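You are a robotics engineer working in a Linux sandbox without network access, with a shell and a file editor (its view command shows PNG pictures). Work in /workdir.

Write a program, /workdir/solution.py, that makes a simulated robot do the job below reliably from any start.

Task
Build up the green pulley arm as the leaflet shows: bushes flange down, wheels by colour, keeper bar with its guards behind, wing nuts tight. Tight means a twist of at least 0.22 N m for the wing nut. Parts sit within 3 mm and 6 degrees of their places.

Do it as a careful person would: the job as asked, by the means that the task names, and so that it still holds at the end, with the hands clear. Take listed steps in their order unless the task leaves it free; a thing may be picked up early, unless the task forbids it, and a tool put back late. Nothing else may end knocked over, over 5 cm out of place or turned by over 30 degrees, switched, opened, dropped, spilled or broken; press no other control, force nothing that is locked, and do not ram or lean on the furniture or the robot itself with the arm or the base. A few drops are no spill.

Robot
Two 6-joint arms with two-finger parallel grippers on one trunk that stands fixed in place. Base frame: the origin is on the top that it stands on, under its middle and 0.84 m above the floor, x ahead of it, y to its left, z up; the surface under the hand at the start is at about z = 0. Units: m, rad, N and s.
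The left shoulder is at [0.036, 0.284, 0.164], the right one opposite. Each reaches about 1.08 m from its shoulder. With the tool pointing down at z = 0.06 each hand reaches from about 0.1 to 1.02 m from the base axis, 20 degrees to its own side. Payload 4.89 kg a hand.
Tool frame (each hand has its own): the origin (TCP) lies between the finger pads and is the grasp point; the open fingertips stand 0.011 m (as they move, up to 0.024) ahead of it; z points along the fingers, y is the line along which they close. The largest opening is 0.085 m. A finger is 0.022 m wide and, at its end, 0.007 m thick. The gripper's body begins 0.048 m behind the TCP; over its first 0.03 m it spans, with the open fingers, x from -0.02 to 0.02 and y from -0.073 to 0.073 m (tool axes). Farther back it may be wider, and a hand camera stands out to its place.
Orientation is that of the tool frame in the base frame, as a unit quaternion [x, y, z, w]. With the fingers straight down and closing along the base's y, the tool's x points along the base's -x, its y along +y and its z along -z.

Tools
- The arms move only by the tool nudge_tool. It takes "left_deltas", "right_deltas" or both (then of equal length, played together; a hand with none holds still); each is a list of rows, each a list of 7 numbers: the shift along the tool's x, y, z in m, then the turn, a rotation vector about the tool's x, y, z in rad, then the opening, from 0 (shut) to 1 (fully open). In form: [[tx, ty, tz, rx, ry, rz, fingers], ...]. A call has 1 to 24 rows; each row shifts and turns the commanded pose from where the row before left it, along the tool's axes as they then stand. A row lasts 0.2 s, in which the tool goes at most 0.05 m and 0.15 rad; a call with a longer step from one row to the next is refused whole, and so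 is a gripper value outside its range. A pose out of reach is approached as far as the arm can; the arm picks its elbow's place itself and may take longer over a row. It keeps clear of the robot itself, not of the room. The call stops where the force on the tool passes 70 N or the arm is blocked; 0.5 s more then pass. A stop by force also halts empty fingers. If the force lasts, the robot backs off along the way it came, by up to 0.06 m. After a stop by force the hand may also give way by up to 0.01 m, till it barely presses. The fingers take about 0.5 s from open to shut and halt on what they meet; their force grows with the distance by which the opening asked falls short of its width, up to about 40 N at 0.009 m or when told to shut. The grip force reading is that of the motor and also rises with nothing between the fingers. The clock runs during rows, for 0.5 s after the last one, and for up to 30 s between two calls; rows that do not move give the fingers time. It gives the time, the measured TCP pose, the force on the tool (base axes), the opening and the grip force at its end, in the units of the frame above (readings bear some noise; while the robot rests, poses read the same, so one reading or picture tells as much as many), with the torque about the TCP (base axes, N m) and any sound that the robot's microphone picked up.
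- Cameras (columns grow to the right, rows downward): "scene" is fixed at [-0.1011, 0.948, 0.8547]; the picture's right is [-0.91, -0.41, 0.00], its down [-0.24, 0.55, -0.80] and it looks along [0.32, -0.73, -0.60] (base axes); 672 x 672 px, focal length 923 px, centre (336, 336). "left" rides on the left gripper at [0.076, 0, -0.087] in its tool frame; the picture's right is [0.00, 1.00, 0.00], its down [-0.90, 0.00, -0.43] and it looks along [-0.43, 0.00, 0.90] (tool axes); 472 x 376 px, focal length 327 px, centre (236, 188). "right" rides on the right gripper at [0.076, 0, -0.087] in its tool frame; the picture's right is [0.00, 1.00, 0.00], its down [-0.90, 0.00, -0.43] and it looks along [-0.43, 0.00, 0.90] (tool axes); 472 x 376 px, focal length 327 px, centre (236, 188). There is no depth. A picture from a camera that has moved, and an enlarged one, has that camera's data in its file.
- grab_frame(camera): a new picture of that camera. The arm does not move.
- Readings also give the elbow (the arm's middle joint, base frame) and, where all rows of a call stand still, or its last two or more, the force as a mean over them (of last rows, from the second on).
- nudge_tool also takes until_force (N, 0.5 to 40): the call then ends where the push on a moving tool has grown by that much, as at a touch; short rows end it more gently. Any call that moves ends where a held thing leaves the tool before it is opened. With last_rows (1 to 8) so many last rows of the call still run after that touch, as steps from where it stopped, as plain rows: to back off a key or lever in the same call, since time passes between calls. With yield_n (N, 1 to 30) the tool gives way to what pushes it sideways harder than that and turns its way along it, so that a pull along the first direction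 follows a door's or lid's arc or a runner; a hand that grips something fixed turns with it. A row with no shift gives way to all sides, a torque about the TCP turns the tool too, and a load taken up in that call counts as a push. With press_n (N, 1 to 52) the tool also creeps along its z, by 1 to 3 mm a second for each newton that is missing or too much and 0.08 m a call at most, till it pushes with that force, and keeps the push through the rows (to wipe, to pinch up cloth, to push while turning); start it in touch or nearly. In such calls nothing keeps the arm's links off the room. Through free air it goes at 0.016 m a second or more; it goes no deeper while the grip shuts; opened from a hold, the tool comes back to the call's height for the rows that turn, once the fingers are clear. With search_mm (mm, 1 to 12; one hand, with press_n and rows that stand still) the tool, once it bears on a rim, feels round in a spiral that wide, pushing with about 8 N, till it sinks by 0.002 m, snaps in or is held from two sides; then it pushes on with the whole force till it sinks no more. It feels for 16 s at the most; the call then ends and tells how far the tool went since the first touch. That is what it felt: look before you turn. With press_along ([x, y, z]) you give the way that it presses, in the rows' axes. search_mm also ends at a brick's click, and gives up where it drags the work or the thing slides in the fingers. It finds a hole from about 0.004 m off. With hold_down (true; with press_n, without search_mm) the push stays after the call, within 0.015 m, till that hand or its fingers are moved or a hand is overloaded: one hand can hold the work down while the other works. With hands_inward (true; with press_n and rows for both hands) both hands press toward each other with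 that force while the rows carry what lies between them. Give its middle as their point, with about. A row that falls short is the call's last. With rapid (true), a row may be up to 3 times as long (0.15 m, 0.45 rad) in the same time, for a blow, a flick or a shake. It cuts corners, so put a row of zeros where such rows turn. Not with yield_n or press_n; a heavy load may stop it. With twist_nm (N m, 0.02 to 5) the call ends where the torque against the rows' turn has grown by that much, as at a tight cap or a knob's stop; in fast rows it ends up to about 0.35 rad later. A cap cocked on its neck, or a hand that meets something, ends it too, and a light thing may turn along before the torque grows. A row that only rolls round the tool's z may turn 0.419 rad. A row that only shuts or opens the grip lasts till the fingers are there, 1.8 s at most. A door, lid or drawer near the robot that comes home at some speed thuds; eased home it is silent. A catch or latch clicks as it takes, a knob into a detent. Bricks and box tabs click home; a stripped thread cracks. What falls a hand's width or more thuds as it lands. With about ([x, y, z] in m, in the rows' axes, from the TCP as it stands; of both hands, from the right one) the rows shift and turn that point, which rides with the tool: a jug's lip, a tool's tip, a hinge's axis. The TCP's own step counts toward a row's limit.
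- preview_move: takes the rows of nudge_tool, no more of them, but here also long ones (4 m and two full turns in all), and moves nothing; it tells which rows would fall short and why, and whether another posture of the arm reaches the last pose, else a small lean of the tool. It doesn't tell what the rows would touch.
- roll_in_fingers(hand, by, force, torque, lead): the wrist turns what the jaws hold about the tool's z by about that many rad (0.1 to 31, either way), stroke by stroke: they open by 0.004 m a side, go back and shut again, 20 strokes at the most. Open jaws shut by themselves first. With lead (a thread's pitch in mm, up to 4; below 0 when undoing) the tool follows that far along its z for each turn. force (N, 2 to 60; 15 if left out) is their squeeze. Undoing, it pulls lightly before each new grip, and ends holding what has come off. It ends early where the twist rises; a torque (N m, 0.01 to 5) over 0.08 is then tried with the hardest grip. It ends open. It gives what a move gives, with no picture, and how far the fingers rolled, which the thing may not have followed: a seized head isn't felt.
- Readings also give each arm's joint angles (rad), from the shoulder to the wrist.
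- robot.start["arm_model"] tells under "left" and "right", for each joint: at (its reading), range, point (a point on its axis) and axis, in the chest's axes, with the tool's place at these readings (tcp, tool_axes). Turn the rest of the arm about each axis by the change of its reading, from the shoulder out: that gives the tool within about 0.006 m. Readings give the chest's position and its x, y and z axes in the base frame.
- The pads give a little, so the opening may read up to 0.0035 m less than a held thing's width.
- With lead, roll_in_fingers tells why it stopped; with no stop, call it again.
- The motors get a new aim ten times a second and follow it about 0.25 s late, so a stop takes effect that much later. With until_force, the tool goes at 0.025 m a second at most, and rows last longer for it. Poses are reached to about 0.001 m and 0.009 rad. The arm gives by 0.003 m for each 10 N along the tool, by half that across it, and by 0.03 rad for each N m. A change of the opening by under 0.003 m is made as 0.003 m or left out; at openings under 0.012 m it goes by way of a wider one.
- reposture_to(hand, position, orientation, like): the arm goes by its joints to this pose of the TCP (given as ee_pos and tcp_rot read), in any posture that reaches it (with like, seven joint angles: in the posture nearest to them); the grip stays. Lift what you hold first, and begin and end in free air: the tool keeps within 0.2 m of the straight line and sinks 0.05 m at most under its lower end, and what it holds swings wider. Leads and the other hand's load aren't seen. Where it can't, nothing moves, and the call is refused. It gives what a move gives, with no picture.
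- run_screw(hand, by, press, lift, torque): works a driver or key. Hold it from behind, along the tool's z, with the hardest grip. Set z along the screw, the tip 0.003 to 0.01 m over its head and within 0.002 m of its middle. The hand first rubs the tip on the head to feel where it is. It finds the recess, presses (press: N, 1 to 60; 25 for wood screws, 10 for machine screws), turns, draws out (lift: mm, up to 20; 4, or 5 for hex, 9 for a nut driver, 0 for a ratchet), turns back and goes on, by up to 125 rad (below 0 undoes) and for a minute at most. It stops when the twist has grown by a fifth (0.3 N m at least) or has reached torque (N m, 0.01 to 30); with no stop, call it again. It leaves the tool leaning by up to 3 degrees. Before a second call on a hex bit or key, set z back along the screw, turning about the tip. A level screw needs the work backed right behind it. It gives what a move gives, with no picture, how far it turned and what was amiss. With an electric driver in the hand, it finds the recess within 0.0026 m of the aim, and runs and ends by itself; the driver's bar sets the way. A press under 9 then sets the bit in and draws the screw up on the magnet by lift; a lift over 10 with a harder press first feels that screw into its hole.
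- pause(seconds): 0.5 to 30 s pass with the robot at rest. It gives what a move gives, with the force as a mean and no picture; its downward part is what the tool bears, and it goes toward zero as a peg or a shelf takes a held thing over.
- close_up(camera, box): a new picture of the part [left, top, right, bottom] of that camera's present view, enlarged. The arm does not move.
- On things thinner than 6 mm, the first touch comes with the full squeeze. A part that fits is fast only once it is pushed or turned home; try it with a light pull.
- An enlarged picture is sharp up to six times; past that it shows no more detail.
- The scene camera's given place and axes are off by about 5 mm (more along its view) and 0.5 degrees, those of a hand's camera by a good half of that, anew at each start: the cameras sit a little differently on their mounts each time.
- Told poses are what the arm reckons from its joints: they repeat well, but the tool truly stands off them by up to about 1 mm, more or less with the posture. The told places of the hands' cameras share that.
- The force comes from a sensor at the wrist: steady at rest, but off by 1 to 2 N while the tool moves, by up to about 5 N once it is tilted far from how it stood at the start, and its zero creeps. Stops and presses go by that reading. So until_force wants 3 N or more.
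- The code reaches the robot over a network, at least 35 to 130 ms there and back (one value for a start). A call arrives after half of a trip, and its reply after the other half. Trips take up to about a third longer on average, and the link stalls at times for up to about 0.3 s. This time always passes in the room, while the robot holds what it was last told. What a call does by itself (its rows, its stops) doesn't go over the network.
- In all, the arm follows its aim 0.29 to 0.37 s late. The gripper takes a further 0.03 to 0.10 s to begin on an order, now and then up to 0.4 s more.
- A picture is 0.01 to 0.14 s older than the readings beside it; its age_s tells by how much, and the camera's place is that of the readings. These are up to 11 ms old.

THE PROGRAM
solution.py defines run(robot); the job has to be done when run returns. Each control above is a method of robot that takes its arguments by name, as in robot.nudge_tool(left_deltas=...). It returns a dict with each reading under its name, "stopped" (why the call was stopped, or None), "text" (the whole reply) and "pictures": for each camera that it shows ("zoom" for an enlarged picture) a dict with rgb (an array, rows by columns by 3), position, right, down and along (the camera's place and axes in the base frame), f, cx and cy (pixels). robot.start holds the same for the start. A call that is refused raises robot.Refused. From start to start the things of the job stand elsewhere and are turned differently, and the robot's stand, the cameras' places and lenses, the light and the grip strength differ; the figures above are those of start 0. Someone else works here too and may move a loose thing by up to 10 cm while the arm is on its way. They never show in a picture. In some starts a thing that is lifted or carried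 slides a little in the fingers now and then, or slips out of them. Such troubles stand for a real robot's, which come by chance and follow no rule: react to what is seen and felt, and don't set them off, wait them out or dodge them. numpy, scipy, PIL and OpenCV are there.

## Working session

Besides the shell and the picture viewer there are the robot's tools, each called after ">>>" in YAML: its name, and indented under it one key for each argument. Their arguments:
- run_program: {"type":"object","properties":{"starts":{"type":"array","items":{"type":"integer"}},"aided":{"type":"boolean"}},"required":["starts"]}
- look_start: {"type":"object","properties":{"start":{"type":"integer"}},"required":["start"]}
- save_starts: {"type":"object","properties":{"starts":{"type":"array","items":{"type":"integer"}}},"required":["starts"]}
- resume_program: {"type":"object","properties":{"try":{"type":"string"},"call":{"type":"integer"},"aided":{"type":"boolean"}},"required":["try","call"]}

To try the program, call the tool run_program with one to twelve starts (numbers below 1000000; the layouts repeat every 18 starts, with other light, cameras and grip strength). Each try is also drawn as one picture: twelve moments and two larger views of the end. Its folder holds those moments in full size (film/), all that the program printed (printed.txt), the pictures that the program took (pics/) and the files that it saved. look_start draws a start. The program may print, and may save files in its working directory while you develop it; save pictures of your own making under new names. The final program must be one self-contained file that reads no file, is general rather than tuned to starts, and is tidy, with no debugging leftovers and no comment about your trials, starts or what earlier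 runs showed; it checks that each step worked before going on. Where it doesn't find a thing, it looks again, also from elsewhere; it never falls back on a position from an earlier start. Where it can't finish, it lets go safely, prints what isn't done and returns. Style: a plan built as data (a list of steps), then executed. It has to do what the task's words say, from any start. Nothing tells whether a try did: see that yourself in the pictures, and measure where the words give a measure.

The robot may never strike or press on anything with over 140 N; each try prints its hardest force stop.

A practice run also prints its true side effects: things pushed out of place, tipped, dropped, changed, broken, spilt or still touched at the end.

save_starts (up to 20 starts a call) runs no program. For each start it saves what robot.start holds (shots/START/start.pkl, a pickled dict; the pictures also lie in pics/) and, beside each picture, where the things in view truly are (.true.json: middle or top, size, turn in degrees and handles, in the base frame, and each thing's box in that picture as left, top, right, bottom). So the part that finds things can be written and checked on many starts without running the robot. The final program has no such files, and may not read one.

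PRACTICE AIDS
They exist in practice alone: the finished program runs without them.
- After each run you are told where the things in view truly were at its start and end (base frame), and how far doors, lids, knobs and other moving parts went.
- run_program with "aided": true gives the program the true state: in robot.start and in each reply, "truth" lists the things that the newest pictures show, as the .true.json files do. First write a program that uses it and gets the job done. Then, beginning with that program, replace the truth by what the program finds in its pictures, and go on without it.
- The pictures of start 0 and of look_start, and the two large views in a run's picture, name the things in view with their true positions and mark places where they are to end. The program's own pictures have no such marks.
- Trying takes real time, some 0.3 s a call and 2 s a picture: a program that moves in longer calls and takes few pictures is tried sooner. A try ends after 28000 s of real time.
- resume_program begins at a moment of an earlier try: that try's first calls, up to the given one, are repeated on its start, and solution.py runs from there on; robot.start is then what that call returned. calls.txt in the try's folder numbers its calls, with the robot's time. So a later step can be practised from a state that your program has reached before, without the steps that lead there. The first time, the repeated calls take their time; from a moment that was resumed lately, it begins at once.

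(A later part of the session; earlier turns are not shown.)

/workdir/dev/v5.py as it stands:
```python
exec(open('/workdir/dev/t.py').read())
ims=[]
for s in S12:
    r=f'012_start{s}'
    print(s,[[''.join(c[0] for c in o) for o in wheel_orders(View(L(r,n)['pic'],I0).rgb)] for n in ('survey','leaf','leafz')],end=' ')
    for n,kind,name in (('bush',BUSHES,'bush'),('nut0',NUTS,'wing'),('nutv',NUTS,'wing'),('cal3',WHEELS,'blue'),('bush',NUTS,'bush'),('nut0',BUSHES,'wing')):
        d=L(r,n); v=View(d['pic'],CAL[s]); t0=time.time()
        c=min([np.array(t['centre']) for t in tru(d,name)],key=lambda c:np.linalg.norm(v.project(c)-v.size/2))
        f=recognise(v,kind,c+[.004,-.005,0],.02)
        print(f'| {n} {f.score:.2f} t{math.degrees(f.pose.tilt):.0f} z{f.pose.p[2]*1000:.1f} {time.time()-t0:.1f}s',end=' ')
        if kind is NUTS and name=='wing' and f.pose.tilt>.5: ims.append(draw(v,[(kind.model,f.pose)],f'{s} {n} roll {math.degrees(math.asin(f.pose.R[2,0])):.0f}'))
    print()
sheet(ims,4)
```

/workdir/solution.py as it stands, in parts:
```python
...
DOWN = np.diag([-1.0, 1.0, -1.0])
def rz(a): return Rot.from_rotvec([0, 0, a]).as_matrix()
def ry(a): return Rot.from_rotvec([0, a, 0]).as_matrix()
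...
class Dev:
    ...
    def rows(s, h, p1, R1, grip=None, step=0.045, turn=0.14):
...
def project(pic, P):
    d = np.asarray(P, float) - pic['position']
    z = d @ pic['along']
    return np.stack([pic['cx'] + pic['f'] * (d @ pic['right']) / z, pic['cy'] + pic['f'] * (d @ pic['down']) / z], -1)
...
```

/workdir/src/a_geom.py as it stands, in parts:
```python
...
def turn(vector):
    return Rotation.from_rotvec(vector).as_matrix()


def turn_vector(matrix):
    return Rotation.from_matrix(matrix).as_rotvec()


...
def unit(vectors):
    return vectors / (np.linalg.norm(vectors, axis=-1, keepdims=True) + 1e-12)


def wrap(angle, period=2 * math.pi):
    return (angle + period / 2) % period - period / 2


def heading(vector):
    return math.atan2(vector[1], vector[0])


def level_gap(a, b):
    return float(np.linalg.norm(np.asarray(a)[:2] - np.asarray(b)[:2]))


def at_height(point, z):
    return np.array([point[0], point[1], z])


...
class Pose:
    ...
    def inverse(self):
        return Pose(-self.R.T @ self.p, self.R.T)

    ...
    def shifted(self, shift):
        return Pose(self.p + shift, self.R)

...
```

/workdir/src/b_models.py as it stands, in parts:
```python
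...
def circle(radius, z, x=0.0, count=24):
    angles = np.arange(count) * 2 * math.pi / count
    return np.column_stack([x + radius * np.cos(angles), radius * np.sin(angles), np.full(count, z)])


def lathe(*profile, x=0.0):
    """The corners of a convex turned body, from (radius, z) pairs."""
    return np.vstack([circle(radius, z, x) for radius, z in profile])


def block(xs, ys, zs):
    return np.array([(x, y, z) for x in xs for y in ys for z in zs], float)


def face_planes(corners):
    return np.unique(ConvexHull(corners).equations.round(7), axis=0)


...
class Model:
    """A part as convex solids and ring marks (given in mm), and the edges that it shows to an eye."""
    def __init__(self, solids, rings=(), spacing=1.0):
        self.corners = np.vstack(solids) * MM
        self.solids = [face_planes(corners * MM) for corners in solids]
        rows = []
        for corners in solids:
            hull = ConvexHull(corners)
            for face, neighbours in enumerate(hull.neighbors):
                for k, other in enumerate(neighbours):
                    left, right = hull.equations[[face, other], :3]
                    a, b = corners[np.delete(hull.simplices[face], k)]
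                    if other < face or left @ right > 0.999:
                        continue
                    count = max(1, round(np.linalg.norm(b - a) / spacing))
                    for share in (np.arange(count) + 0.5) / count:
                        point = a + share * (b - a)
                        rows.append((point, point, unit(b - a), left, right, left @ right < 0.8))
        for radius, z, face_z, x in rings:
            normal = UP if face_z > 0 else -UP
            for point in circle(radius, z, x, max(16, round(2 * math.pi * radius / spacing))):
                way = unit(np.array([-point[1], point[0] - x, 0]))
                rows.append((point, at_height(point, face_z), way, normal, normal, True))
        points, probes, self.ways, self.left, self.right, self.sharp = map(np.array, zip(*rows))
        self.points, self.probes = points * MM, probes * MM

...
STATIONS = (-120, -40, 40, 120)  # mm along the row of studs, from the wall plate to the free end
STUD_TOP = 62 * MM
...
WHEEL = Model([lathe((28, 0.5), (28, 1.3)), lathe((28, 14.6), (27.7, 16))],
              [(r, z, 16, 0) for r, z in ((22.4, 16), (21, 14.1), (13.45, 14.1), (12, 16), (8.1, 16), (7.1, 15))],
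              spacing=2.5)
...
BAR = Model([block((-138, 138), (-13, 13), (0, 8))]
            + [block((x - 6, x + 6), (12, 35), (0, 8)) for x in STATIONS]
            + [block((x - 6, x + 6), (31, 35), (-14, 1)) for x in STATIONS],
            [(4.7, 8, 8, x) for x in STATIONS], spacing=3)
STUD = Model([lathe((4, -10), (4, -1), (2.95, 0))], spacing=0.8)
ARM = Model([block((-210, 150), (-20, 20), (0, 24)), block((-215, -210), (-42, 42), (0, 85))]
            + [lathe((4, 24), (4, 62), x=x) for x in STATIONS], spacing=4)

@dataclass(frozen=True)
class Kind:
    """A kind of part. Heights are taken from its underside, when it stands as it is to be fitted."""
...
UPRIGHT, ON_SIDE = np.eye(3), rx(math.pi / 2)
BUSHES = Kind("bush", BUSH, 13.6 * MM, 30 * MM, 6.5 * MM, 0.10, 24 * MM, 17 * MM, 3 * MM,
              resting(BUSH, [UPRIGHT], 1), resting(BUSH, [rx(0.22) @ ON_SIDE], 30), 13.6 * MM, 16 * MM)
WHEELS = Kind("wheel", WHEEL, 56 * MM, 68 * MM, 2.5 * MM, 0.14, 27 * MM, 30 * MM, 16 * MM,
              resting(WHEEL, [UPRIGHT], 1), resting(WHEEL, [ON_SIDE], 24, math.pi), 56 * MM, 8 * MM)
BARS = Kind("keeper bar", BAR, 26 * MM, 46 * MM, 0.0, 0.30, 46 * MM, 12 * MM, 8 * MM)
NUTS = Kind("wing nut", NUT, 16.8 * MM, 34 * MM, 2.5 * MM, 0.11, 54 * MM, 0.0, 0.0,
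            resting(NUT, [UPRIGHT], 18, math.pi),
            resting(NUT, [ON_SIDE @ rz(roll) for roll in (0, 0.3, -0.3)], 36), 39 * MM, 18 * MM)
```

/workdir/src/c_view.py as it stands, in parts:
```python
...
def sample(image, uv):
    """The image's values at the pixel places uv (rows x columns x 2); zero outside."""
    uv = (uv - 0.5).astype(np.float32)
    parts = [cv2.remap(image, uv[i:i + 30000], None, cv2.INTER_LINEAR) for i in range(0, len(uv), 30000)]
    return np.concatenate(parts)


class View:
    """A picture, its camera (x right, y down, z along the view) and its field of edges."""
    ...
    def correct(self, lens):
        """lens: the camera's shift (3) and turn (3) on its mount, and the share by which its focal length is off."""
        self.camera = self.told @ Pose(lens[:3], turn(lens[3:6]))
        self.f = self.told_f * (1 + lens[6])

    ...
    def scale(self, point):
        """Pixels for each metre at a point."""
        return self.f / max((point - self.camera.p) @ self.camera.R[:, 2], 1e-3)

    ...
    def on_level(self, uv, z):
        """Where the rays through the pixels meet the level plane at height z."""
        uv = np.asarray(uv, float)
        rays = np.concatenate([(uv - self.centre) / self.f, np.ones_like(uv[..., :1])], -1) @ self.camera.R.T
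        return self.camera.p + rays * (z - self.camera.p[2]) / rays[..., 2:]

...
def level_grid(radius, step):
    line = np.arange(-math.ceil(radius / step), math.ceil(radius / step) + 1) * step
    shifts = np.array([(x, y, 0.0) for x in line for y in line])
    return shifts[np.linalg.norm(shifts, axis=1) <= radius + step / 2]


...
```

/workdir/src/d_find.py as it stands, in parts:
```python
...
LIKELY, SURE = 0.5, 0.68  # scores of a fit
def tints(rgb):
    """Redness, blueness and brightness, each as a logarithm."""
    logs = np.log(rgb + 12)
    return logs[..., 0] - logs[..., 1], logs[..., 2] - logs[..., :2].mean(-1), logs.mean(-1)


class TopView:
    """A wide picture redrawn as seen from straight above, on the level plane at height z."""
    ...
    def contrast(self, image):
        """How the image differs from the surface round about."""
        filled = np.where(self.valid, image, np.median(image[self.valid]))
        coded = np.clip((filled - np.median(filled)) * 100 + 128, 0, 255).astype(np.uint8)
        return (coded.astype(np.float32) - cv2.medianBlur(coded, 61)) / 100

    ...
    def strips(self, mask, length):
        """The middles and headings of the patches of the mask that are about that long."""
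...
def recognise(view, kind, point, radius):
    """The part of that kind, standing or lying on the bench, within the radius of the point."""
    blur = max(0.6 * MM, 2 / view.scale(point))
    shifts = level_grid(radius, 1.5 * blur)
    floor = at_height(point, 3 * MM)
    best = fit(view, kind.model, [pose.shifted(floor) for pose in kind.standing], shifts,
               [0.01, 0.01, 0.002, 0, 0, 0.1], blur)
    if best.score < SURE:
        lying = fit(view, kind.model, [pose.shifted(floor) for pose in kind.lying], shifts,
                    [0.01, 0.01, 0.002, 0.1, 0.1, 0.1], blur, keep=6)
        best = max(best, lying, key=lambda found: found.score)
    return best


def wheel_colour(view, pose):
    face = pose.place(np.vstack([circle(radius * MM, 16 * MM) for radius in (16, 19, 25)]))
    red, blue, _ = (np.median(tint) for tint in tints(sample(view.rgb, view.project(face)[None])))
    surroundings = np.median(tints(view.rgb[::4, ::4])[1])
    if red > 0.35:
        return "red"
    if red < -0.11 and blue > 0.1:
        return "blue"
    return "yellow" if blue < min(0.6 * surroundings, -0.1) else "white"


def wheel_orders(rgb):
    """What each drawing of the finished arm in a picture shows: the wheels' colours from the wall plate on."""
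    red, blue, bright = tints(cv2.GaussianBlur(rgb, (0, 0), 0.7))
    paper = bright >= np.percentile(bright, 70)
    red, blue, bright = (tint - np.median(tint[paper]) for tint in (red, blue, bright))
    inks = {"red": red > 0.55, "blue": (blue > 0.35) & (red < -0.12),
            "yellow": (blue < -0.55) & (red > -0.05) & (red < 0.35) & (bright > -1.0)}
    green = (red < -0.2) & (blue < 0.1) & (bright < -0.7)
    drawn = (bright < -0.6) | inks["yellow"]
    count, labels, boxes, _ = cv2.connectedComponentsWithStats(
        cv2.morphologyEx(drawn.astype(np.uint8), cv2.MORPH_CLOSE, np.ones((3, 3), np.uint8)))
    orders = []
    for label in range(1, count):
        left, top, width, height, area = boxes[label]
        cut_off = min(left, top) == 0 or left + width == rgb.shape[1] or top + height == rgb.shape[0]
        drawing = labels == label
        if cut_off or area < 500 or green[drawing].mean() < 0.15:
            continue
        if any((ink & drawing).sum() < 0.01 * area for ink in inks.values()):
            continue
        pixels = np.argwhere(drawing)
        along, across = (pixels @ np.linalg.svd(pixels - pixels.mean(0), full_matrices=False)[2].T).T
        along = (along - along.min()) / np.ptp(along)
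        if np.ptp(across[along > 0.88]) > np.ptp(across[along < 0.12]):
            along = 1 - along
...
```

View /workdir/view/a.png

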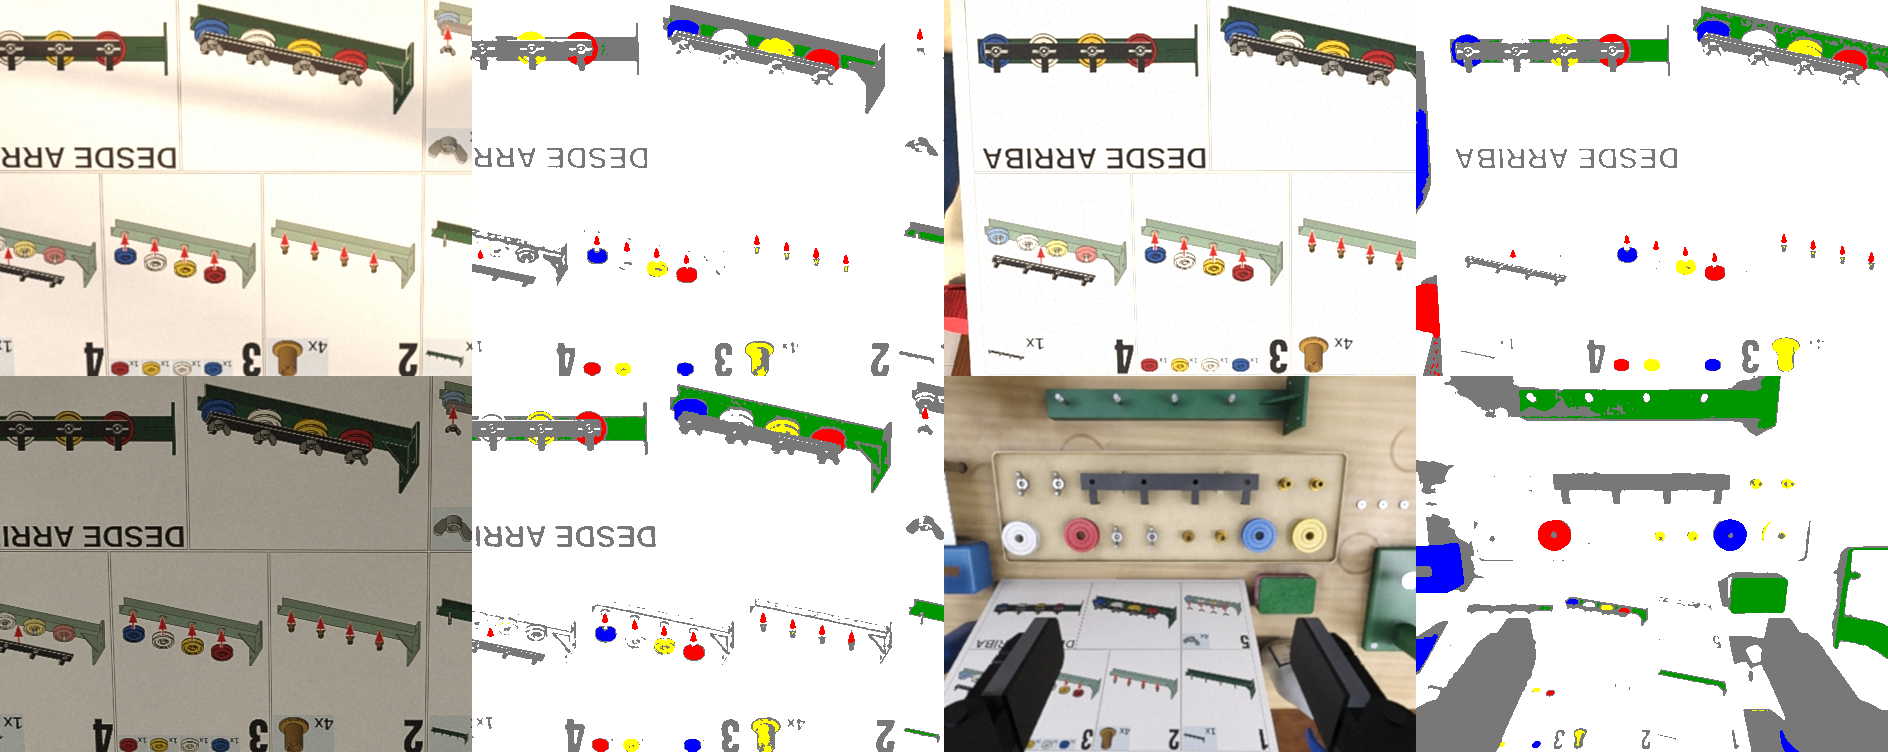

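```bash
cd /workdir; python3 - <<'E'
s=open('src/d_find.py').read()
s=s.replace("    green = (red < -0.2) & (blue < 0.1) & (bright < -0.7)\n","")
s=s.replace("if cut_off or area < 500 or green[drawing].mean() < 0.15:","if cut_off or area < 500 or np.median(bright[drawing]) > -0.8:")
s=s.replace('''        best = max(best, lying, key=lambda found: found.score)
    return best
''','''        best = max(best, lying, key=lambda found: found.score)
    if kind is not WHEELS and best.score > LIKELY and is_brass(view, kind.model, best.pose) != (kind is BUSHES):
        return Fit(best.pose, 0.0)
    return best


def outline_mask(view, model, pose):
    mask = np.zeros(view.rgb.shape[:2], np.uint8)
    for corners in model.pieces:
        cv2.fillConvexPoly(mask, cv2.convexHull(view.project(pose.place(corners)).round().astype(np.int32)), 1)
    return mask


def is_brass(view, model, pose):
    blue = tints(view.rgb)[1]
    return np.median(blue[outline_mask(view, model, pose) > 0]) < min(np.median(blue), -0.35)


def clutter(view, model, pose, places):
    """For each set of points beside a part, how many sharp edges of other things the picture shows there."""
    energy = view.tensor[..., 2]
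    edges = energy / (energy + 10 * view.faint + 0.03 ** 2)
    edges[cv2.dilate(outline_mask(view, model, pose), np.ones((9, 9), np.uint8)) > 0] = 0
    edges = cv2.GaussianBlur(edges ** 2, (0, 0), 3)
    return [float(sample(edges, view.project(points)[None]).mean()) for points in places]
''')
open('src/d_find.py','w').write(s)
s=open('src/b_models.py').read()
s=s.replace('''        self.corners = np.vstack(solids) * MM
        self.solids = [face_planes(corners * MM) for corners in solids]''','''        self.pieces = [corners * MM for corners in solids]
        self.corners = np.vstack(self.pieces)
        self.solids = [face_planes(corners) for corners in self.pieces]''')
open('src/b_models.py','w').write(s)
E
cat > src/e_hand.py <<'E'

# ---------------------------------------------------------------- the hand

FULL_OPENING = 0.085
ROW_SHIFT, ROW_TURN, ROW_ROLL = 0.045, 0.14, 0.41  # the most that one row is to go
ROLL_RANGE = 2.95  # of the wrist's last joint, either way


class Setback(Exception):
    """Something did not go as meant; the step may be tried again."""


def fingertips(opening):
    """How far the fingertips stand ahead of the TCP."""
    return MM * np.interp(opening / MM, [0, 12, 25, 39, 56, 64, 85], [24.1, 24.5, 24, 22.7, 19.8, 17.9, 11.3])


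def pointing(yaw, lean=(0, 0, 0)):
    """The fingers down, turned by yaw about the vertical and then leant by a level rotation vector."""
    return turn(lean) @ rz(yaw) @ DOWN


def lean_and_yaw(R):
    axis = np.cross(-UP, R[:, 2])
    lean = unit(axis) * math.atan2(np.linalg.norm(axis), -R[2, 2])
    return lean, heading(-turn(lean).T @ R[:, 0])


class Hand:
    """One arm with its gripper and camera."""

    def __init__(self, robot, side):
        self.robot, self.side, self.reading = robot, side, robot.start
        self.shoulder = np.array([0.036, 0.284 if side == "left" else -0.284, 0.164])
        self.opening = min(self.width, FULL_OPENING)
        self.lens = np.zeros(7)
        first = View(robot.start["pictures"][side], self.lens)
        self.mount, self.f, self.size = self.pose.inverse() @ first.told, first.f, first.size

    def read(self, name):
        return np.array(self.reading[f"{self.side}_{name}"], float)

    @property
    def pose(self):
        return Pose(self.read("ee_pos"), Rotation.from_quat(self.read("tcp_rot")).as_matrix())

    @property
    def width(self):
        return float(self.read("width"))

    @property
    def roll(self):
        return float(self.read("joint angles")[6])

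    @property
    def tip_height(self):
        return self.pose.place([0, 0, fingertips(self.width)])[2]

    def bearing(self, point):
        """The yaw at which the wrist's last joint is mid-range, with the fingers down over the point."""
        return heading(point - self.shoulder)

    def row(self, shift=(0, 0, 0), rotation=(0, 0, 0)):
        return [float(value) for value in (*shift, *rotation, self.opening / FULL_OPENING)]

    def rows_to(self, target, pace=ROW_SHIFT):
        """Rows from the present pose to the target, turning the way that the wrist has room for."""
        ends = []
        for pose in (self.pose, target):
            lean, yaw = lean_and_yaw(pose.R)
            bearing = self.bearing(pose.p)
            ends.append(np.array([*pose.p, *lean, bearing + wrap(yaw - bearing)]))
        way = ends[1] - ends[0]
        count = math.ceil(max(np.linalg.norm(way[:3]) / pace, np.linalg.norm(way[3:]) / (0.9 * ROW_TURN), 1))
        poses = [Pose(state[:3], pointing(state[6], state[3:6])) for state in np.linspace(*ends, count + 1)]
        steps = [a.inverse() @ b for a, b in zip(poses, poses[1:])]
        return [self.row(step.p, turn_vector(step.R)) for step in steps]

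    def send(self, rows, **options):
        """Plays the rows, and returns why they were stopped, if they were."""
        for first in range(0, len(rows), 24):
            self.reading = self.robot.nudge_tool(**{f"{self.side}_deltas": rows[first:first + 24]}, **options)
            if self.reading["stopped"]:
                return self.reading["stopped"]
        return None

    def move(self, target, pace=ROW_SHIFT, rest=0):
        """A move through free air; rest: how many rows the hand then stands still for."""
        for _ in range(3):
            stop = self.send(self.rows_to(target, pace) + [self.row()] * rest)
            if not stop and np.linalg.norm(self.pose.p - target.p) < 0.02:
                return
            if stop and "left the tool" not in stop:
                break
        raise Setback(f"the {self.side} hand did not get through: {stop or 'out of reach'}")

    def rise(self, z, pace=ROW_SHIFT):
        if self.pose.p[2] < z - 5 * MM:
            self.move(Pose(at_height(self.pose.p, z), self.pose.R), pace)

    def align(self, target):
        """Comes down on the target in short steps, each of which takes out what the last one missed by."""
        for above in (5 * MM, 2.5 * MM, 0, 0, 0):
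            self.move(target.shifted(above * UP), rest=1)
            miss = self.pose.inverse() @ target
            if not above and np.linalg.norm(miss.p[:2]) < 0.35 * MM and np.linalg.norm(turn_vector(miss.R)) < 0.005:
                return

    def feel(self, shift, force, pace):
        """Shifts the hand until it meets that force, and tells whether it did."""
        stop = self.send(self.rows_to(self.pose.shifted(shift), pace), until_force=force)
        return bool(stop) and "left the tool" not in stop

    def set_jaws(self, opening):
        self.opening = opening
        self.send([self.row()])

    def roll_rows(self, angle, pace=ROW_ROLL):
        count = max(1, math.ceil(abs(angle) / pace))
        return [self.row(rotation=(0, 0, angle / count))] * count

    def mean_twist(self, count):
        """The torque about the vertical, as a mean of several readings."""
        total = 0.0
        for _ in range(count):
            self.reading = self.robot.pause(seconds=0.5)
            total += self.read("torque")[2]
        return total / count

    def fingers(self):
        """The fingers, as solids that hide what lies behind them."""
        half, ahead = self.width / 2, fingertips(self.width)
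        return [face_planes(self.pose.place(block((-0.0115, 0.0115), (side * half, side * (half + 0.02)),
                                                  (-0.05, ahead + 0.5 * MM)))) for side in (1, -1)]

    def look(self):
        return View(self.robot.grab_frame(camera=self.side)["pictures"][self.side], self.lens)

    def enlarge(self, centre, width):
        box = self.size * np.clip(width / self.size[0], 1 / 6, 1)
        corner = np.clip(centre - box / 2, 0, self.size - box)
        reply = self.robot.close_up(camera=self.side, box=[int(round(v)) for v in (*corner, *(corner + box))])
        return View(reply["pictures"]["zoom"], self.lens)

    def look_at(self, point, field):
        """An enlarged picture round the point, field metres wide there."""
        local = (self.pose @ self.mount @ Pose(self.lens[:3], turn(self.lens[3:6]))).inverse().place(point)
        return self.enlarge(self.size / 2 + self.f * local[:2] / local[2], self.f * field / local[2])

E
cat > src/f_job.py <<'E'

# ---------------------------------------------------------------- the job

TRAVEL = 0.125  # TCP height at which the fingers and their load clear the tray and the arm
BESIDE = np.array([0.04, 0.0, 0.0])  # from a thing to the TCP, for a steep view of it past the fingers
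SURVEYS = [(0.36, 0.02, 0.45), (0.30, 0.04, 0.45), (0.33, -0.12, 0.29), (0.33, 0.18, 0.29),
           (0.25, -0.12, 0.29), (0.25, 0.18, 0.29)]
TIGHT = 0.45  # N m, well over what is asked, as the torque readings are noisy
SET_DOWN_LEAN = 1.08  # of the tool, when it sets a fallen part upright


class Job:
    def __init__(self, robot):
        self.hand, self.other = Hand(robot, "left"), Hand(robot, "right")
        self.arm = None  # pose of the pulley arm: x from its wall plate to its free end
        self.studs = []  # the studs' tops
        self.colours = None  # of the wheels, from the wall plate on
        self.seen = []  # (kind, colour, point) of the loose parts
        self.clearings = []  # (kind, point) of the flat places from which parts were taken
        self.held = None  # (kind, the tool's pose when it took the part, the part's pose in the tool)

    # ---- getting about

    def travel(self, point, R=DOWN, z=TRAVEL, rest=2):
        self.hand.rise(min(z, TRAVEL))
        self.hand.move(Pose(at_height(point, z), R), rest=rest)

    def overview(self, place):
        if not self.held:
            self.hand.opening = FULL_OPENING
        self.travel(place, pointing(0, (0, 0.22, 0)), place[2])
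        view = self.hand.look()
        return view, TopView(view, 18 * MM, self.hand.fingers())

    def clear_hands(self):
        """Lifts both hands over everything on the bench and moves the right one out of the way."""
        self.other.rise(0.42)
        self.other.move(Pose(np.array([0.40, -0.55, 0.42]), DOWN))
        self.hand.rise(0.42)

    def withdraw(self):
        self.hand.rise(TRAVEL)
        self.hand.move(Pose(np.array([0.33, 0.1, 0.35]), DOWN))

    def let_go(self):
        """Puts back what the hand carries, or else opens it where it is, and lifts it."""
        hand, held, self.held = self.hand, self.held, None
        if held and hand.width > held[0].width / 2:
            kind, taken_at, _ = held
            self.travel(self.clearing(kind, taken_at.p), taken_at.R, rest=0)
            hand.feel(-UP * TRAVEL, 5, 2.5 * MM)
        if hand.opening == 0:
            hand.set_jaws(min(hand.width + 16 * MM, FULL_OPENING))
        hand.rise(TRAVEL)

    def clearing(self, kind, otherwise):
        """A flat place that has room for such a part, by preference to the left and near the robot."""
        places = [point for former, point in self.clearings if former.width >= kind.width or kind is NUTS]
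        return max(places, key=lambda point: point[1] - 2 * point[0], default=otherwise)

    # ---- finding things

    def find_strip(self, view, top, mask, model, length, middle, floor):
        """A long thing, by the patches of its colour; middle: where the patch's middle lies on the model."""
        best = Fit(None, 0.0)
        for centre, angle in top.strips(mask, length):
            attitudes = [rz(angle + flip + 0.015 * k) for flip in (0, math.pi) for k in range(-4, 5)]
            poses = [Pose(at_height(centre, floor) - R @ middle, R) for R in attitudes]
            found = fit(view, model, poses, level_grid(0.025, 1.5 * MM), [0.01, 0.01, 0.002, 0, 0, 0.05], 1.2 * MM,
                        keep=6)
            best = max(best, found, key=lambda one: one.score)
        return best

    def find_arm(self):
        for place in SURVEYS[1:] + SURVEYS[:1]:
            view, top = self.overview(place)
            found = self.find_strip(view, top, top.red < -0.2, ARM, 0.365, np.array([-0.0325, 0, 0]), 0)
            if found.score > LIKELY:
                self.arm = Pose(at_height(found.pose.p, 0), found.pose.R)
                self.studs = [self.arm.place([x * MM, 0, STUD_TOP]) for x in STATIONS]
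                return
        raise Setback("the pulley arm was not found")

    def on_a_stud(self, view, point):
        """Whether what a view shows at the point may be a stud, or a part that is on one."""
        return any(level_gap(view.on_level(view.project(point), z), stud) < 12 * MM
                   for stud in self.studs for z in (0.03, 0.045, 0.06))

    def survey(self, place, kind, count):
        """Notes the loose parts of a kind that show from a place, until count of them are noted."""
        view, top = self.overview(place)
        found = []
        for point in {"bush": top.bushes, "wheel": top.wheels, "wing nut": top.nuts}[kind.name]():
            if len(found) == count:
                break
            if self.on_a_stud(view, point) or any(level_gap(point, known) < 0.02 for _, _, known in found):
                continue
            close = self.hand.look_at(point, kind.field)
            part = recognise(close, kind, point, 14 * MM)
            if part.score > LIKELY:
                colour = wheel_colour(close, part.pose) if kind is WHEELS else None
                found.append((kind, colour, part.pose.place([0, 0, 0.01])))
        self.seen = [note for note in self.seen if note[0] is not kind] + found

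    def find_part(self, kind, colour, near, count):
        """A loose part's pose and the close view that shows it. count: how many of its kind are loose."""
        for place in [None] + SURVEYS:
            if place:
                self.survey(place, kind, count)
            notes = [note for note in self.seen if note[0] is kind and colour in (None, note[1])]
            for note in sorted(notes, key=lambda note: level_gap(note[2], near)):
                self.seen = [other for other in self.seen if other is not note]
                self.hand.opening = kind.opening
                self.travel(note[2] + BESIDE)
                view = self.hand.look_at(note[2], kind.field)
                part = recognise(view, kind, note[2], 18 * MM)
                if part.score > LIKELY and (colour is None or wheel_colour(view, part.pose) == colour):
                    return part.pose, view
        raise Setback(f"no loose {colour + ' ' if colour else ''}{kind.name} was found")

    def find_bar(self):
        for place in SURVEYS:
            view, top = self.overview(place)
            dark = (top.contrast(top.bright) < -0.35) & (np.abs(top.red) < 0.17) & (np.abs(top.blue) < 0.25)
            found = self.find_strip(view, top, dark, BAR, 0.276, np.zeros(3), 21 * MM)
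            if found.score > 0.4:
                self.hand.opening = BARS.opening
                self.travel(found.pose.p, pointing(heading(found.pose.R[:, 0])), 0.16)
                found = fit(self.hand.look(), BAR, [found.pose], level_grid(0.015, 1 * MM),
                            [0.01, 0.01, 0.01, 0.1, 0.03, 0.05], 0.8 * MM, self.hand.fingers())
                if found.score > LIKELY:
                    return found.pose
        raise Setback("the keeper bar was not found")

    def measure_stud(self, station):
        """Measures a stud's top from where the hand is. Tells whether it stands where it was thought to."""
        expected = self.studs[station]
        found = fit(self.hand.look_at(expected, 0.04), STUD_END, [Pose(expected, UPRIGHT)],
                    level_grid(6 * MM, 0.3 * MM), [0.01, 0.01, 0, 0, 0, 0], 0.25 * MM)
        if found.score > LIKELY:
            self.studs[station] = found.pose.p
        return found.score > LIKELY

    def measure_held(self):
        """The pose of the carried part in the tool's frame."""
        hand = self.hand
        kind, taken_at, expected = self.held
        if abs(hand.width - kind.width) > 3 * MM:
            raise Setback(f"the {kind.name} is no longer in the fingers")
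        tool, pivot = hand.pose, np.array([0, 0, 0.018])
        view = hand.look() if kind is BARS else hand.look_at((tool @ expected).place([0, 0, 0.01]), 0.7 * kind.field)
        best = Fit(None, 0.0)
        for angles, radius in (([0], 3 * MM), (np.arange(-8, 9) * 0.06, 10 * MM)):
            poses = [tool @ Pose(pivot - ry(angle) @ pivot, ry(angle)) @ expected for angle in angles]
            shifts = level_grid(radius, 0.6 * MM)[:, [0, 2, 1]] @ tool.R.T
            found = fit(view, kind.model, poses, shifts, [0.005] * 3 + [0.05] * 3, 0.4 * MM, hand.fingers(), keep=5)
            best = max(best, found, key=lambda one: one.score)
            if best.score > SURE:
                break
        if best.score < 0.4:
            raise Setback(f"the {kind.name} cannot be made out in the fingers")
        self.held = (kind, taken_at, tool.inverse() @ best.pose)
        return self.held[2]

    def seen_on_stud(self, kind, station):
        """Looks at a stud, and returns the pose of the part of that kind on it, or None."""
        stud = self.studs[station]
        self.travel(stud + BESIDE)
        if kind is BARS:
            view, origin, attitudes = self.hand.look(), self.arm_middle().p, [self.arm_middle().R]
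        else:
            view, origin = self.hand.look_at(at_height(stud, kind.seat + 0.012), 0.7 * kind.field), stud
            attitudes = [pose.R for pose in kind.standing]
        heights = np.arange(kind.seat - 2 * MM, STUD_TOP + 2 * MM, 0.8 * MM)
        shifts = np.vstack([level_grid(1.2 * MM, 0.6 * MM) + UP * (z - kind.seat) for z in heights])
        screens = self.hand.fingers() + [face_planes(circle(4 * MM, 0) .repeat(2, 0) + at_height(top, 0)
                                                     + np.tile([[0, 0, 0], [0, 0, STUD_TOP]], (24, 1)))
                                         for top in self.studs]
        found = fit(view, kind.model, [Pose(at_height(origin, kind.seat), R) for R in attitudes], shifts,
                    [0.003] * 3 + [0.03] * 3, 0.4 * MM, screens)
        return found.pose if found.score > LIKELY else None

    def arm_middle(self):
        """The middle of the row of studs, and its direction, as last measured."""
        return Pose(np.mean(self.studs, axis=0), rz(heading(self.studs[-1] - self.studs[0])))

    # ---- preparing

    def calibrate(self):
        """Finds how the camera sits on its mount, from several views of one wheel."""
        hand = self.hand
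        wheel, _ = self.find_part(WHEELS, None, self.arm.p, 4)
        top = wheel.place([0, 0, 16 * MM])
        hand.opening = FULL_OPENING
        views = []
        for offset, yaw, lean in (((0.03, 0.05, 0.13), 0, 0), ((0, 0, 0.07), 1.5, 0), ((0, 0, 0.07), 0, 0.3),
                                  ((0, 0, 0.07), -1.5, 0), ((0, 0, 0.07), 0, -0.45), ((0, -0.04, 0.19), 0, 0)):
            hand.move(Pose(top + ry(lean) @ offset, pointing(yaw, (0, lean, 0))), rest=2)
            views.append(hand.look_at(top, 0.095))
        lens, centre, ring = hand.lens, wheel.p, circle(0.025, 16 * MM)

        def misses(values):
            for view in views:
                view.correct(values[:7])
            return np.concatenate([((view.project(ring + values[7:]) - uv) / view.scale(centre)).ravel()
                                   for view, uv in zip(views, seen)])

        usual = np.array([0.003] * 3 + [0.006] * 3 + [0.004])
        for radius in (12 * MM, 2 * MM):
            fits = [fit(view, WHEEL, [Pose(centre, UPRIGHT)], level_grid(radius, 0.6 * MM), [0.01] * 3 + [0] * 3,
                        0.6 * MM) for view in views]
            seen = [view.project(ring + found.pose.p) for view, found in zip(views, fits)]
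            values = least_squares(lambda x: np.r_[misses(x) / (0.4 * MM), x[:7] / usual], np.r_[lens, centre],
                                   x_scale=MM).x
            worst = np.abs(misses(values)).max()
            lens, centre = values[:7], values[7:]
        if worst > 0.8 * MM or min(found.score for found in fits) < LIKELY:
            raise Setback("the views of the wheel do not agree")
        hand.lens = lens
        self.seen.append((WHEELS, wheel_colour(views[0], Pose(centre, UPRIGHT)), top))

    def read_leaflet(self):
        hand, readings = self.hand, []
        for ahead, aside, lean in ((0.13, -0.1, -0.55), (0.1, 0.0, -0.6), (0.1, -0.2, -0.6), (0.13, -0.1, -0.3)):
            hand.move(Pose(at_height(self.arm.p + [ahead, aside, 0], 0.34), pointing(0, (0, lean, 0))), rest=1)
            for across, width in ((0.5, 1), (0.3, 0.55), (0.6, 0.55)):
                readings += wheel_orders(hand.enlarge(hand.size * [across, 0.3], hand.size[0] * width).rgb)
            order = max(readings, key=readings.count, default=None)
            if readings.count(order) >= max(2, 0.75 * len(readings)):
                self.colours = order
                return
        raise Setback("the order of the wheels could not be read from the leaflet")

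    # ---- taking parts

    def grip_yaw(self, kind, part, view):
        """The yaw at which to take a standing part: along a nut's wings, else where the fingers have most room."""
        if kind is NUTS:
            return wrap(heading(part.R[:, 0]) + 0.5, math.pi) - 0.5
        gap = np.linspace(kind.width / 2 + 2 * MM, kind.opening / 2 + 12 * MM, 9)
        footprint = np.array([(x, side * y, z) for x in np.linspace(-0.013, 0.013, 14) for y in gap
                              for side in (1, -1) for z in (2 * MM, 17 * MM)])
        yaws = np.arange(-7, 5) * math.pi / 12
        crowding = clutter(view, kind.model, part, [part.p + footprint @ rz(yaw).T for yaw in yaws])
        return yaws[np.argmin(np.array(crowding) + 0.003 * np.abs(yaws) + self.blocked(part.p, yaws))]

    def blocked(self, point, yaws):
        return 0

    def take(self, kind, part, yaw):
        """Grips a standing part from above and lifts it."""
        hand = self.hand
        ahead = UP * (kind.tips + fingertips(kind.width))
        self.travel(part.p, pointing(yaw), rest=0)
        hand.move(Pose(at_height(part.p, max(part.p[2] + 0.06, 0.075)), pointing(yaw)), rest=2)
        view = hand.look() if kind is BARS else hand.look_at(part.place([0, 0, 0.01]), 0.7 * kind.field)
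        again = fit(view, kind.model, [part], level_grid(5 * MM, 0.6 * MM), [0.005, 0.005, 0.001, 0, 0, 0.05],
                    0.5 * MM, hand.fingers())
        if again.score < LIKELY:
            raise Setback(f"the {kind.name} is no longer where it was")
        part = again.pose
        grip = Pose(part.p + ahead, pointing(yaw))
        hand.move(grip.shifted(UP * 0.028), rest=1)
        if hand.feel(grip.p - hand.pose.p, 5, 4 * MM) and hand.pose.p[2] > grip.p[2] + 2 * MM:
            raise Setback(f"the fingers met something on their way down to the {kind.name}")
        hand.set_jaws(0)
        if abs(hand.width - kind.width) > 2 * MM:
            raise Setback(f"the fingers did not close on the {kind.name}")
        in_tool = hand.pose.inverse() @ part
        self.held = (kind, hand.pose, Pose(in_tool.p * [1, 0, 1], in_tool.R))
        if kind in (BUSHES, WHEELS):
            self.clearings.append((kind, part.p))
        hand.move(hand.pose.shifted(UP * 0.02), pace=0.01)

    def stand_up(self, kind, part):
        """Takes a fallen part across its axis, swings it nearly upright and sets it down on a flat place."""
        hand = self.hand
        axis, centre = part.R[:, 2], part.place([0, 0, kind.lying_grip])
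        across = unit(np.cross(axis, UP))
        if kind is NUTS:
            across = unit(across + part.R[:, 0] * np.sign(part.R[:, 0] @ across))
        lean, yaw = lean_and_yaw(np.column_stack([axis, across, np.cross(axis, across)]))
        bearing = hand.bearing(centre)
        R = pointing(bearing + np.clip(wrap(yaw - bearing), -ROLL_RANGE, ROLL_RANGE), lean)
        hand.opening = kind.lying_width + 6 * MM
        self.travel(centre, R, rest=0)
        grip = Pose(centre - R[:, 2] * (fingertips(hand.opening) - 5 * MM), R)
        hand.align(grip.shifted(UP * (kind.lying_width / 2 + 8 * MM)))
        if hand.feel(UP * (grip.p[2] - 6 * MM - hand.pose.p[2]), 4, 1.5 * MM):
            hand.move(hand.pose.shifted(UP * 1.2 * MM))
        hand.set_jaws(0)
        if abs(hand.width - kind.lying_width) > 3 * MM:
            self.seen.append((kind, None, centre))
            raise Setback(f"the fingers did not close across the fallen {kind.name}")
        self.held = (kind, hand.pose, None)
        hand.move(hand.pose.shifted(UP * 0.02), pace=0.01)
        place = self.clearing(kind, centre)
        self.travel(place, pointing(-math.pi / 2), rest=0)
        R = pointing(-math.pi / 2, (SET_DOWN_LEAN, 0, 0))
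        hand.move(Pose(at_height(place, 0.09) - R[:, 2] * 0.02, R))
        hand.move(hand.pose.shifted(-UP * 0.04), rest=2)
        hand.feel(-UP * 0.05, 4, 1.2 * MM)
        self.held = None
        hand.set_jaws(kind.lying_width + 10 * MM)
        hand.move(hand.pose.shifted(UP * 0.04), pace=0.01)
        hand.rise(TRAVEL)
        self.seen.append((kind, None, at_height(place, 0.014)))
        return place

    def fetch(self, kind, station):
        if kind is BARS:
            bar = self.find_bar()
            return self.take(kind, bar, wrap(heading(bar.R[:, 0]) + math.pi / 2, math.pi) - math.pi / 2)
        colour, near = self.colours[station] if kind is WHEELS else None, self.studs[station]
        for _ in range(3):
            part, view = self.find_part(kind, colour, near, 4 - station)
            if part.tilt < 0.5:
                return self.take(kind, part, self.grip_yaw(kind, part, view))
            near = self.stand_up(kind, part)
        raise Setback(f"the {kind.name} does not stay upright")

    # ---- fitting parts

    def hold_over(self, kind, station, yaw=None):
        """Brings the carried part in line with its stud or studs, just over their tops."""
        hand = self.hand
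        for last in (False, True):
            if kind is BARS:
                row = self.arm_middle()
                tool = row.R @ self.held[2].R.T
                self.travel(self.studs[station] + row.R @ [0, 0.035, 0] + tool[:, 0] * -0.05,
                            pointing(lean_and_yaw(tool)[1]))
            else:
                self.travel(self.studs[station] + BESIDE)
            before = self.studs[station]
            if self.measure_stud(station):
                break
            if last:
                raise Setback("the stud was not found")
            self.find_arm()
        held = self.measure_held()
        if kind is BARS:
            target = row.shifted(self.studs[station] - before)
        else:
            swing = np.cross((DOWN @ held.R)[:, 2], UP)
            R = turn(unit(swing) * math.asin(np.linalg.norm(swing))) @ DOWN @ held.R
            target = Pose(self.studs[station], rz(yaw or 0) @ R)
        tool = target.shifted(UP * 3 * MM) @ held.inverse()
        hand.move(Pose(at_height(tool.p, TRAVEL), tool.R))
        hand.align(tool)
        return held

    def slide_on(self, kind, station):
        """Lowers the carried part over its stud as far as it goes lightly, and lets go of it."""
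        hand = self.hand
        for _ in range(3):
            held = self.hold_over(kind, station)
            hand.feel(-UP * 9 * MM, 5, 1.2 * MM)
            if (hand.pose @ held).p[2] < STUD_TOP - 3.5 * MM:
                hand.feel(UP * (kind.seat - 3 * MM - (hand.pose @ held).p[2]), 8, 2 * MM)
                self.held = None
                hand.set_jaws(kind.opening)
                hand.rise(TRAVEL)
                return
        raise Setback(f"the {kind.name} does not go over the stud")

    def press_home(self, kind, station):
        """Presses a part down with the fingertips, to either side of the stud."""
        hand = self.hand
        middle = self.arm_middle()
        place = middle.p if kind is BARS else self.studs[station]
        R = pointing(heading(middle.R[:, 0]) + math.pi / 2)
        hand.opening = kind.press_gap
        self.travel(place, R, rest=1)
        hand.align(Pose(at_height(place, STUD_TOP + 8 * MM + fingertips(kind.press_gap)), R))
        face = kind.seat + kind.press_face
        hand.feel(UP * (face - 2 * MM - hand.tip_height), 5, 2.5 * MM)
        for force in (25, 50):
            hand.send([hand.row()] * 8, press_n=force)
            if hand.tip_height < face + 0.3 * MM:
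                break
        hand.move(hand.pose.shifted(UP * 0.035))

    def fit_part(self, kind, station):
        """Sees to it that the part is on its stud and home."""
        part = self.seen_on_stud(kind, station) if self.begun else None
        self.begun = True
        if part is None:
            self.fetch(kind, station)
            self.slide_on(kind, station)
            part = self.seen_on_stud(kind, station)
        if part is not None and (kind is WHEELS or part.p[2] > kind.seat + 1.8 * MM):
            self.press_home(kind, station)
            part = self.seen_on_stud(kind, station)
        if part is None or part.p[2] > kind.seat + 1.8 * MM:
            raise Setback(f"the {kind.name} is not home")

    def start_thread(self, station):
        """Sets the carried nut on its stud and turns it until a light pull shows that the thread has taken."""
        hand = self.hand
        for _ in range(3):
            held = self.hold_over(NUTS, station, hand.bearing(self.studs[station]) + 2.6)
            if not hand.feel(-UP * 7 * MM, 4, 1 * MM):
                continue
            step = hand.row(rotation=hand.pose.R.T @ -UP * ROW_TURN)
            hand.send([step] * int((hand.roll + 1.7) / ROW_TURN), press_n=5, about=[float(v) for v in held.p])
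            if hand.feel(UP * 7 * MM, 8, 0.8 * MM):
                self.held = None
                hand.set_jaws(0.05)
                return lean_and_yaw(hand.pose.R)[1]
        raise Setback("the wing nut's thread does not take")

    def wind_tight(self):
        """Turns the gripped nut on in small steps; tells whether it got tight before the wrist ran out of room."""
        hand = self.hand
        twist = 0.0
        while hand.roll > -ROLL_RANGE + 0.05:
            hand.send(hand.roll_rows(min(np.clip(TIGHT - twist, 0.08, 0.2), hand.roll + ROLL_RANGE), 0.07))
            twist = hand.mean_twist(2) - self.rest_twist
            if twist > TIGHT - 0.05:
                twist = hand.mean_twist(5) - self.rest_twist
                if twist > TIGHT - 0.05:
                    return True
        return False

    def screw_down(self, station, wings):
        """Runs a started nut down in half turns and tightens it. wings: the heading of its wings."""
        hand, stud = self.hand, self.studs[station]
        bearing = hand.bearing(stud)
        hand.opening = 0.05
        grip = Pose(at_height(stud, NUTS.seat + 3.5 * MM + fingertips(NUTS.width)),
                    pointing(bearing + 0.2 + wrap(wings - bearing - 0.2, math.pi)))
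        if level_gap(hand.pose.p, stud) > 5 * MM:
            self.travel(stud, grip.R, rest=0)
        hand.align(grip)
        self.rest_twist = hand.mean_twist(1)
        for _ in range(20):
            hand.set_jaws(0)
            if abs(hand.width - NUTS.width) > 2.5 * MM:
                raise Setback("the fingers did not close on the wing nut's hub")
            if hand.send(hand.roll_rows(hand.roll + 1.6), twist_nm=0.12) and self.wind_tight():
                hand.set_jaws(0.05)
                return hand.rise(TRAVEL)
            hand.opening = 0.05
            hand.send([hand.row()] + hand.roll_rows(-math.pi))
        raise Setback("the wing nut does not get tight")

    def fit_nut(self, station):
        nut = self.seen_on_stud(NUTS, station) if self.begun else None
        self.begun = True
        if nut is None:
            self.fetch(NUTS, station)
            self.screw_down(station, self.start_thread(station))
        else:
            self.screw_down(station, heading(nut.R[:, 0]))
        nut = self.seen_on_stud(NUTS, station)
        if nut is None or nut.p[2] > NUTS.seat + 2.5 * MM:
            raise Setback("the wing nut is not down on the bar")

E
cat > src/g_plan.py <<'E'

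# ---------------------------------------------------------------- the plan

ATTEMPTS = 6
STUDS = range(len(STATIONS))
PLAN = [
    ("lift the hands clear", Job.clear_hands, ()),
    ("find the pulley arm", Job.find_arm, ()),
    ("read the wheels' order from the leaflet", Job.read_leaflet, ()),
    ("calibrate the camera", Job.calibrate, ()),
    ("measure the pulley arm", Job.find_arm, ()),
    *[(f"fit the bush on stud {i + 1}", Job.fit_part, (BUSHES, i)) for i in STUDS],
    *[(f"fit the wheel on stud {i + 1}", Job.fit_part, (WHEELS, i)) for i in STUDS],
    ("fit the keeper bar", Job.fit_part, (BARS, 1)),
    *[(f"screw the wing nut tight on stud {i + 1}", Job.fit_nut, (i,)) for i in STUDS],
    ("take the hand away", Job.withdraw, ()),
]


def run(robot):
    job = Job(robot)
    for index, (name, action, arguments) in enumerate(PLAN):
        job.begun = False
        for attempt in range(ATTEMPTS):
            try:
                action(job, *arguments)
                break
            except (Setback, robot.Refused) as trouble:
                print(f"{name}: {trouble}")
                job.let_go()
        else:
            job.withdraw()
            print("Not done:", "; ".join(step[0] for step in PLAN[index:]))
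            return
    print("The pulley arm is built up.")
E
python3 - <<'E'
s=open('/workdir/src/b_models.py').read()
s=s.replace("STUD = Model([lathe((4, -10), (4, -1), (2.95, 0))], spacing=0.8)","STUD_END = Model([lathe((4, -1.2), (2.95, 0))], spacing=0.8)")
s=s.replace("@dataclass(frozen=True)\nclass Kind","@dataclass(frozen=True, eq=False)\nclass Kind")
open('/workdir/src/b_models.py','w').write(s)
E
cat > dev/hooks.py <<'E'


# ================= development hooks =================
import pickle as _pk, traceback as _tb, time as _tm
np.set_printoptions(suppress=True, linewidth=250, precision=1)
_log = open('log.txt', 'w', buffering=1); _fits = []; _S = {'n': 0, 't': 0, 'truth': None}
def _w(*a): print(f"{_S['t']:6.1f} #{_S['n']}", *a, file=_log)
_NAMES = {id(v): k for k, v in list(globals().items()) if isinstance(v, Model)}
class _Robot:
    def __init__(s, r): s._r = r; s.start = r.start; s.Refused = r.Refused
    def __getattr__(s, name):
        def call(**kw):
            out = getattr(s._r, name)(**kw); _S['n'] += 1; _S['t'] = out.get('time_s', _S['t'])
            if out.get('truth'): _S['truth'] = out['truth']
            for p in out.get('pictures', {}).values(): p['n'] = _S['n']
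            if 'left_ee_pos' in out and 'right_deltas' not in kw:
                R = Rotation.from_quat(out['left_tcp_rot']).as_matrix(); lean, yaw = lean_and_yaw(R)
                import inspect
                who = [f.function for f in inspect.stack()[1:7] if f.function not in ('send', 'run', '_run')][:3]
                snd = [l for l in out['text'].split('\n') if any(k in l for k in ('sound', 'heard', 'thud', 'crack', 'click'))]
                _w('/'.join(who), {k: v for k, v in kw.items() if k not in ('left_deltas', 'about', 'seconds')} or '', 'p', np.array(out['left_ee_pos']) * 1000,
                   f"ln {np.degrees(lean[:2])} yw {math.degrees(yaw):.1f} j {out['left_joint angles'][6]:.2f} F", out['left_contact_force'], 'Tz', out['left_torque'][2], f"w {out['left_width']*1000:.1f}", (out['stopped'] or '')[:75], *snd)
            return out
        return call
_vi = View.__init__
def _vinit(s, picture, lens): _vi(s, picture, lens); s.n = picture.get('n', 0); s.lens = lens
View.__init__ = _vinit
_fit = fit
def fit(view, model, poses, shifts, freedom, blur=0.5 * MM, screens=(), keep=3):
    import inspect
    f = _fit(view, model, poses, shifts, freedom, blur, screens, keep)
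    who = '/'.join(x.function for x in inspect.stack()[1:3])
    _fits.append((view.n, _NAMES[id(model)], f.pose.p, f.pose.R, f.score, view.lens, list(screens), who))
    _w('  FIT', who, _NAMES[id(model)], f'{f.score:.2f}', f.pose.p * 1000, f'tilt {math.degrees(f.pose.tilt):.1f} hd {math.degrees(heading(f.pose.R[:, 0])):.1f}')
    return f
def _wrapm(name):
    f = getattr(Job, name)
    def g(s, *a, **k):
        r = f(s, *a, **k)
        if name == 'measure_held': _w('  HELD', r.p * 1000, np.degrees(turn_vector(r.R @ DOWN))[:2] if 0 else np.degrees(r.R[:2, 2]))
        if name == 'grip_yaw': _w('  YAW', round(math.degrees(r)))
        return r
    setattr(Job, name, g)
for _n in ('measure_held', 'grip_yaw'): _wrapm(_n)
_print = print
def print(*a, **k):
    if 'file' not in k: _w('!!', *a); a = (f"[{_S['t']:.0f}s #{_S['n']}]", *a)
    _print(*a, **k)
def _step(name, action):
    def g(job, *a):
        _w('== STEP', name); _S['job'] = job; action(job, *a)
        if action is Job.calibrate: _w('LENS', job.hand.lens * 1000)
        if action is Job.read_leaflet: _w('COLOURS', job.colours)
    return g
PLAN = [(n, _step(n, a), r) for n, a, r in PLAN]
_run = run
def run(robot):
    t0 = _tm.process_time()
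    try: _run(_Robot(robot))
    except Exception: _tb.print_exc(); _tb.print_exc(file=_log)
    _pk.dump(_fits, open('fits.pkl', 'wb')); _print('time', _S['t'], 'cpu', round(_tm.process_time() - t0))
E
cat > build.sh <<'E'
#!/bin/bash
# build.sh [extra dev files]
cd /workdir; cat src/[a-z]_*.py "$@" > solution.py; python3 -c "exec(open('/workdir/solution.py').read().replace(\"open('log.txt', 'w', buffering=1)\",'None'))"
E
chmod +x build.sh; cat > dev/x1.py <<'E'
PLAN = PLAN[:7] + PLAN[-1:]
E
./build.sh dev/hooks.py dev/x1.py; python3 dev/v5.py | cut -c1-50
```

```text
0 [['rywb'], ['rywb', 'rywb'], ['rywb']] | bush 0.
2 [['rywb'], ['rywb'], ['rywb']] | bush 0.93 t0 z4
4 [['rywb'], ['rywb'], ['rywb']] | bush 0.92 t0 z3
5 [['rywb'], ['rywb', 'rywb'], ['rywb']] | bush 0.
7 [['rywb'], ['rywb'], ['rywb']] | bush 0.91 t0 z4
8 [['rywb'], [], []] | bush 0.93 t0 z4.5 0.0s | nu
11 [[], ['rywb'], ['rywb']] | bush 0.87 t0 z3.7 0.
12 [[], ['rywb'], ['rywb']] | bush 0.92 t0 z2.9 0.
13 [['rywb'], [], []] | bush 0.93 t0 z3.7 0.0s | n
14 [['rywb'], ['rywb'], ['rywb']] | bush 0.92 t0 z
15 [['rywb'], [], []] | bush 0.93 t0 z3.9 0.0s | n
16 [['rywb'], ['rywb', 'rywb'], ['rywb']] | bush 0
```

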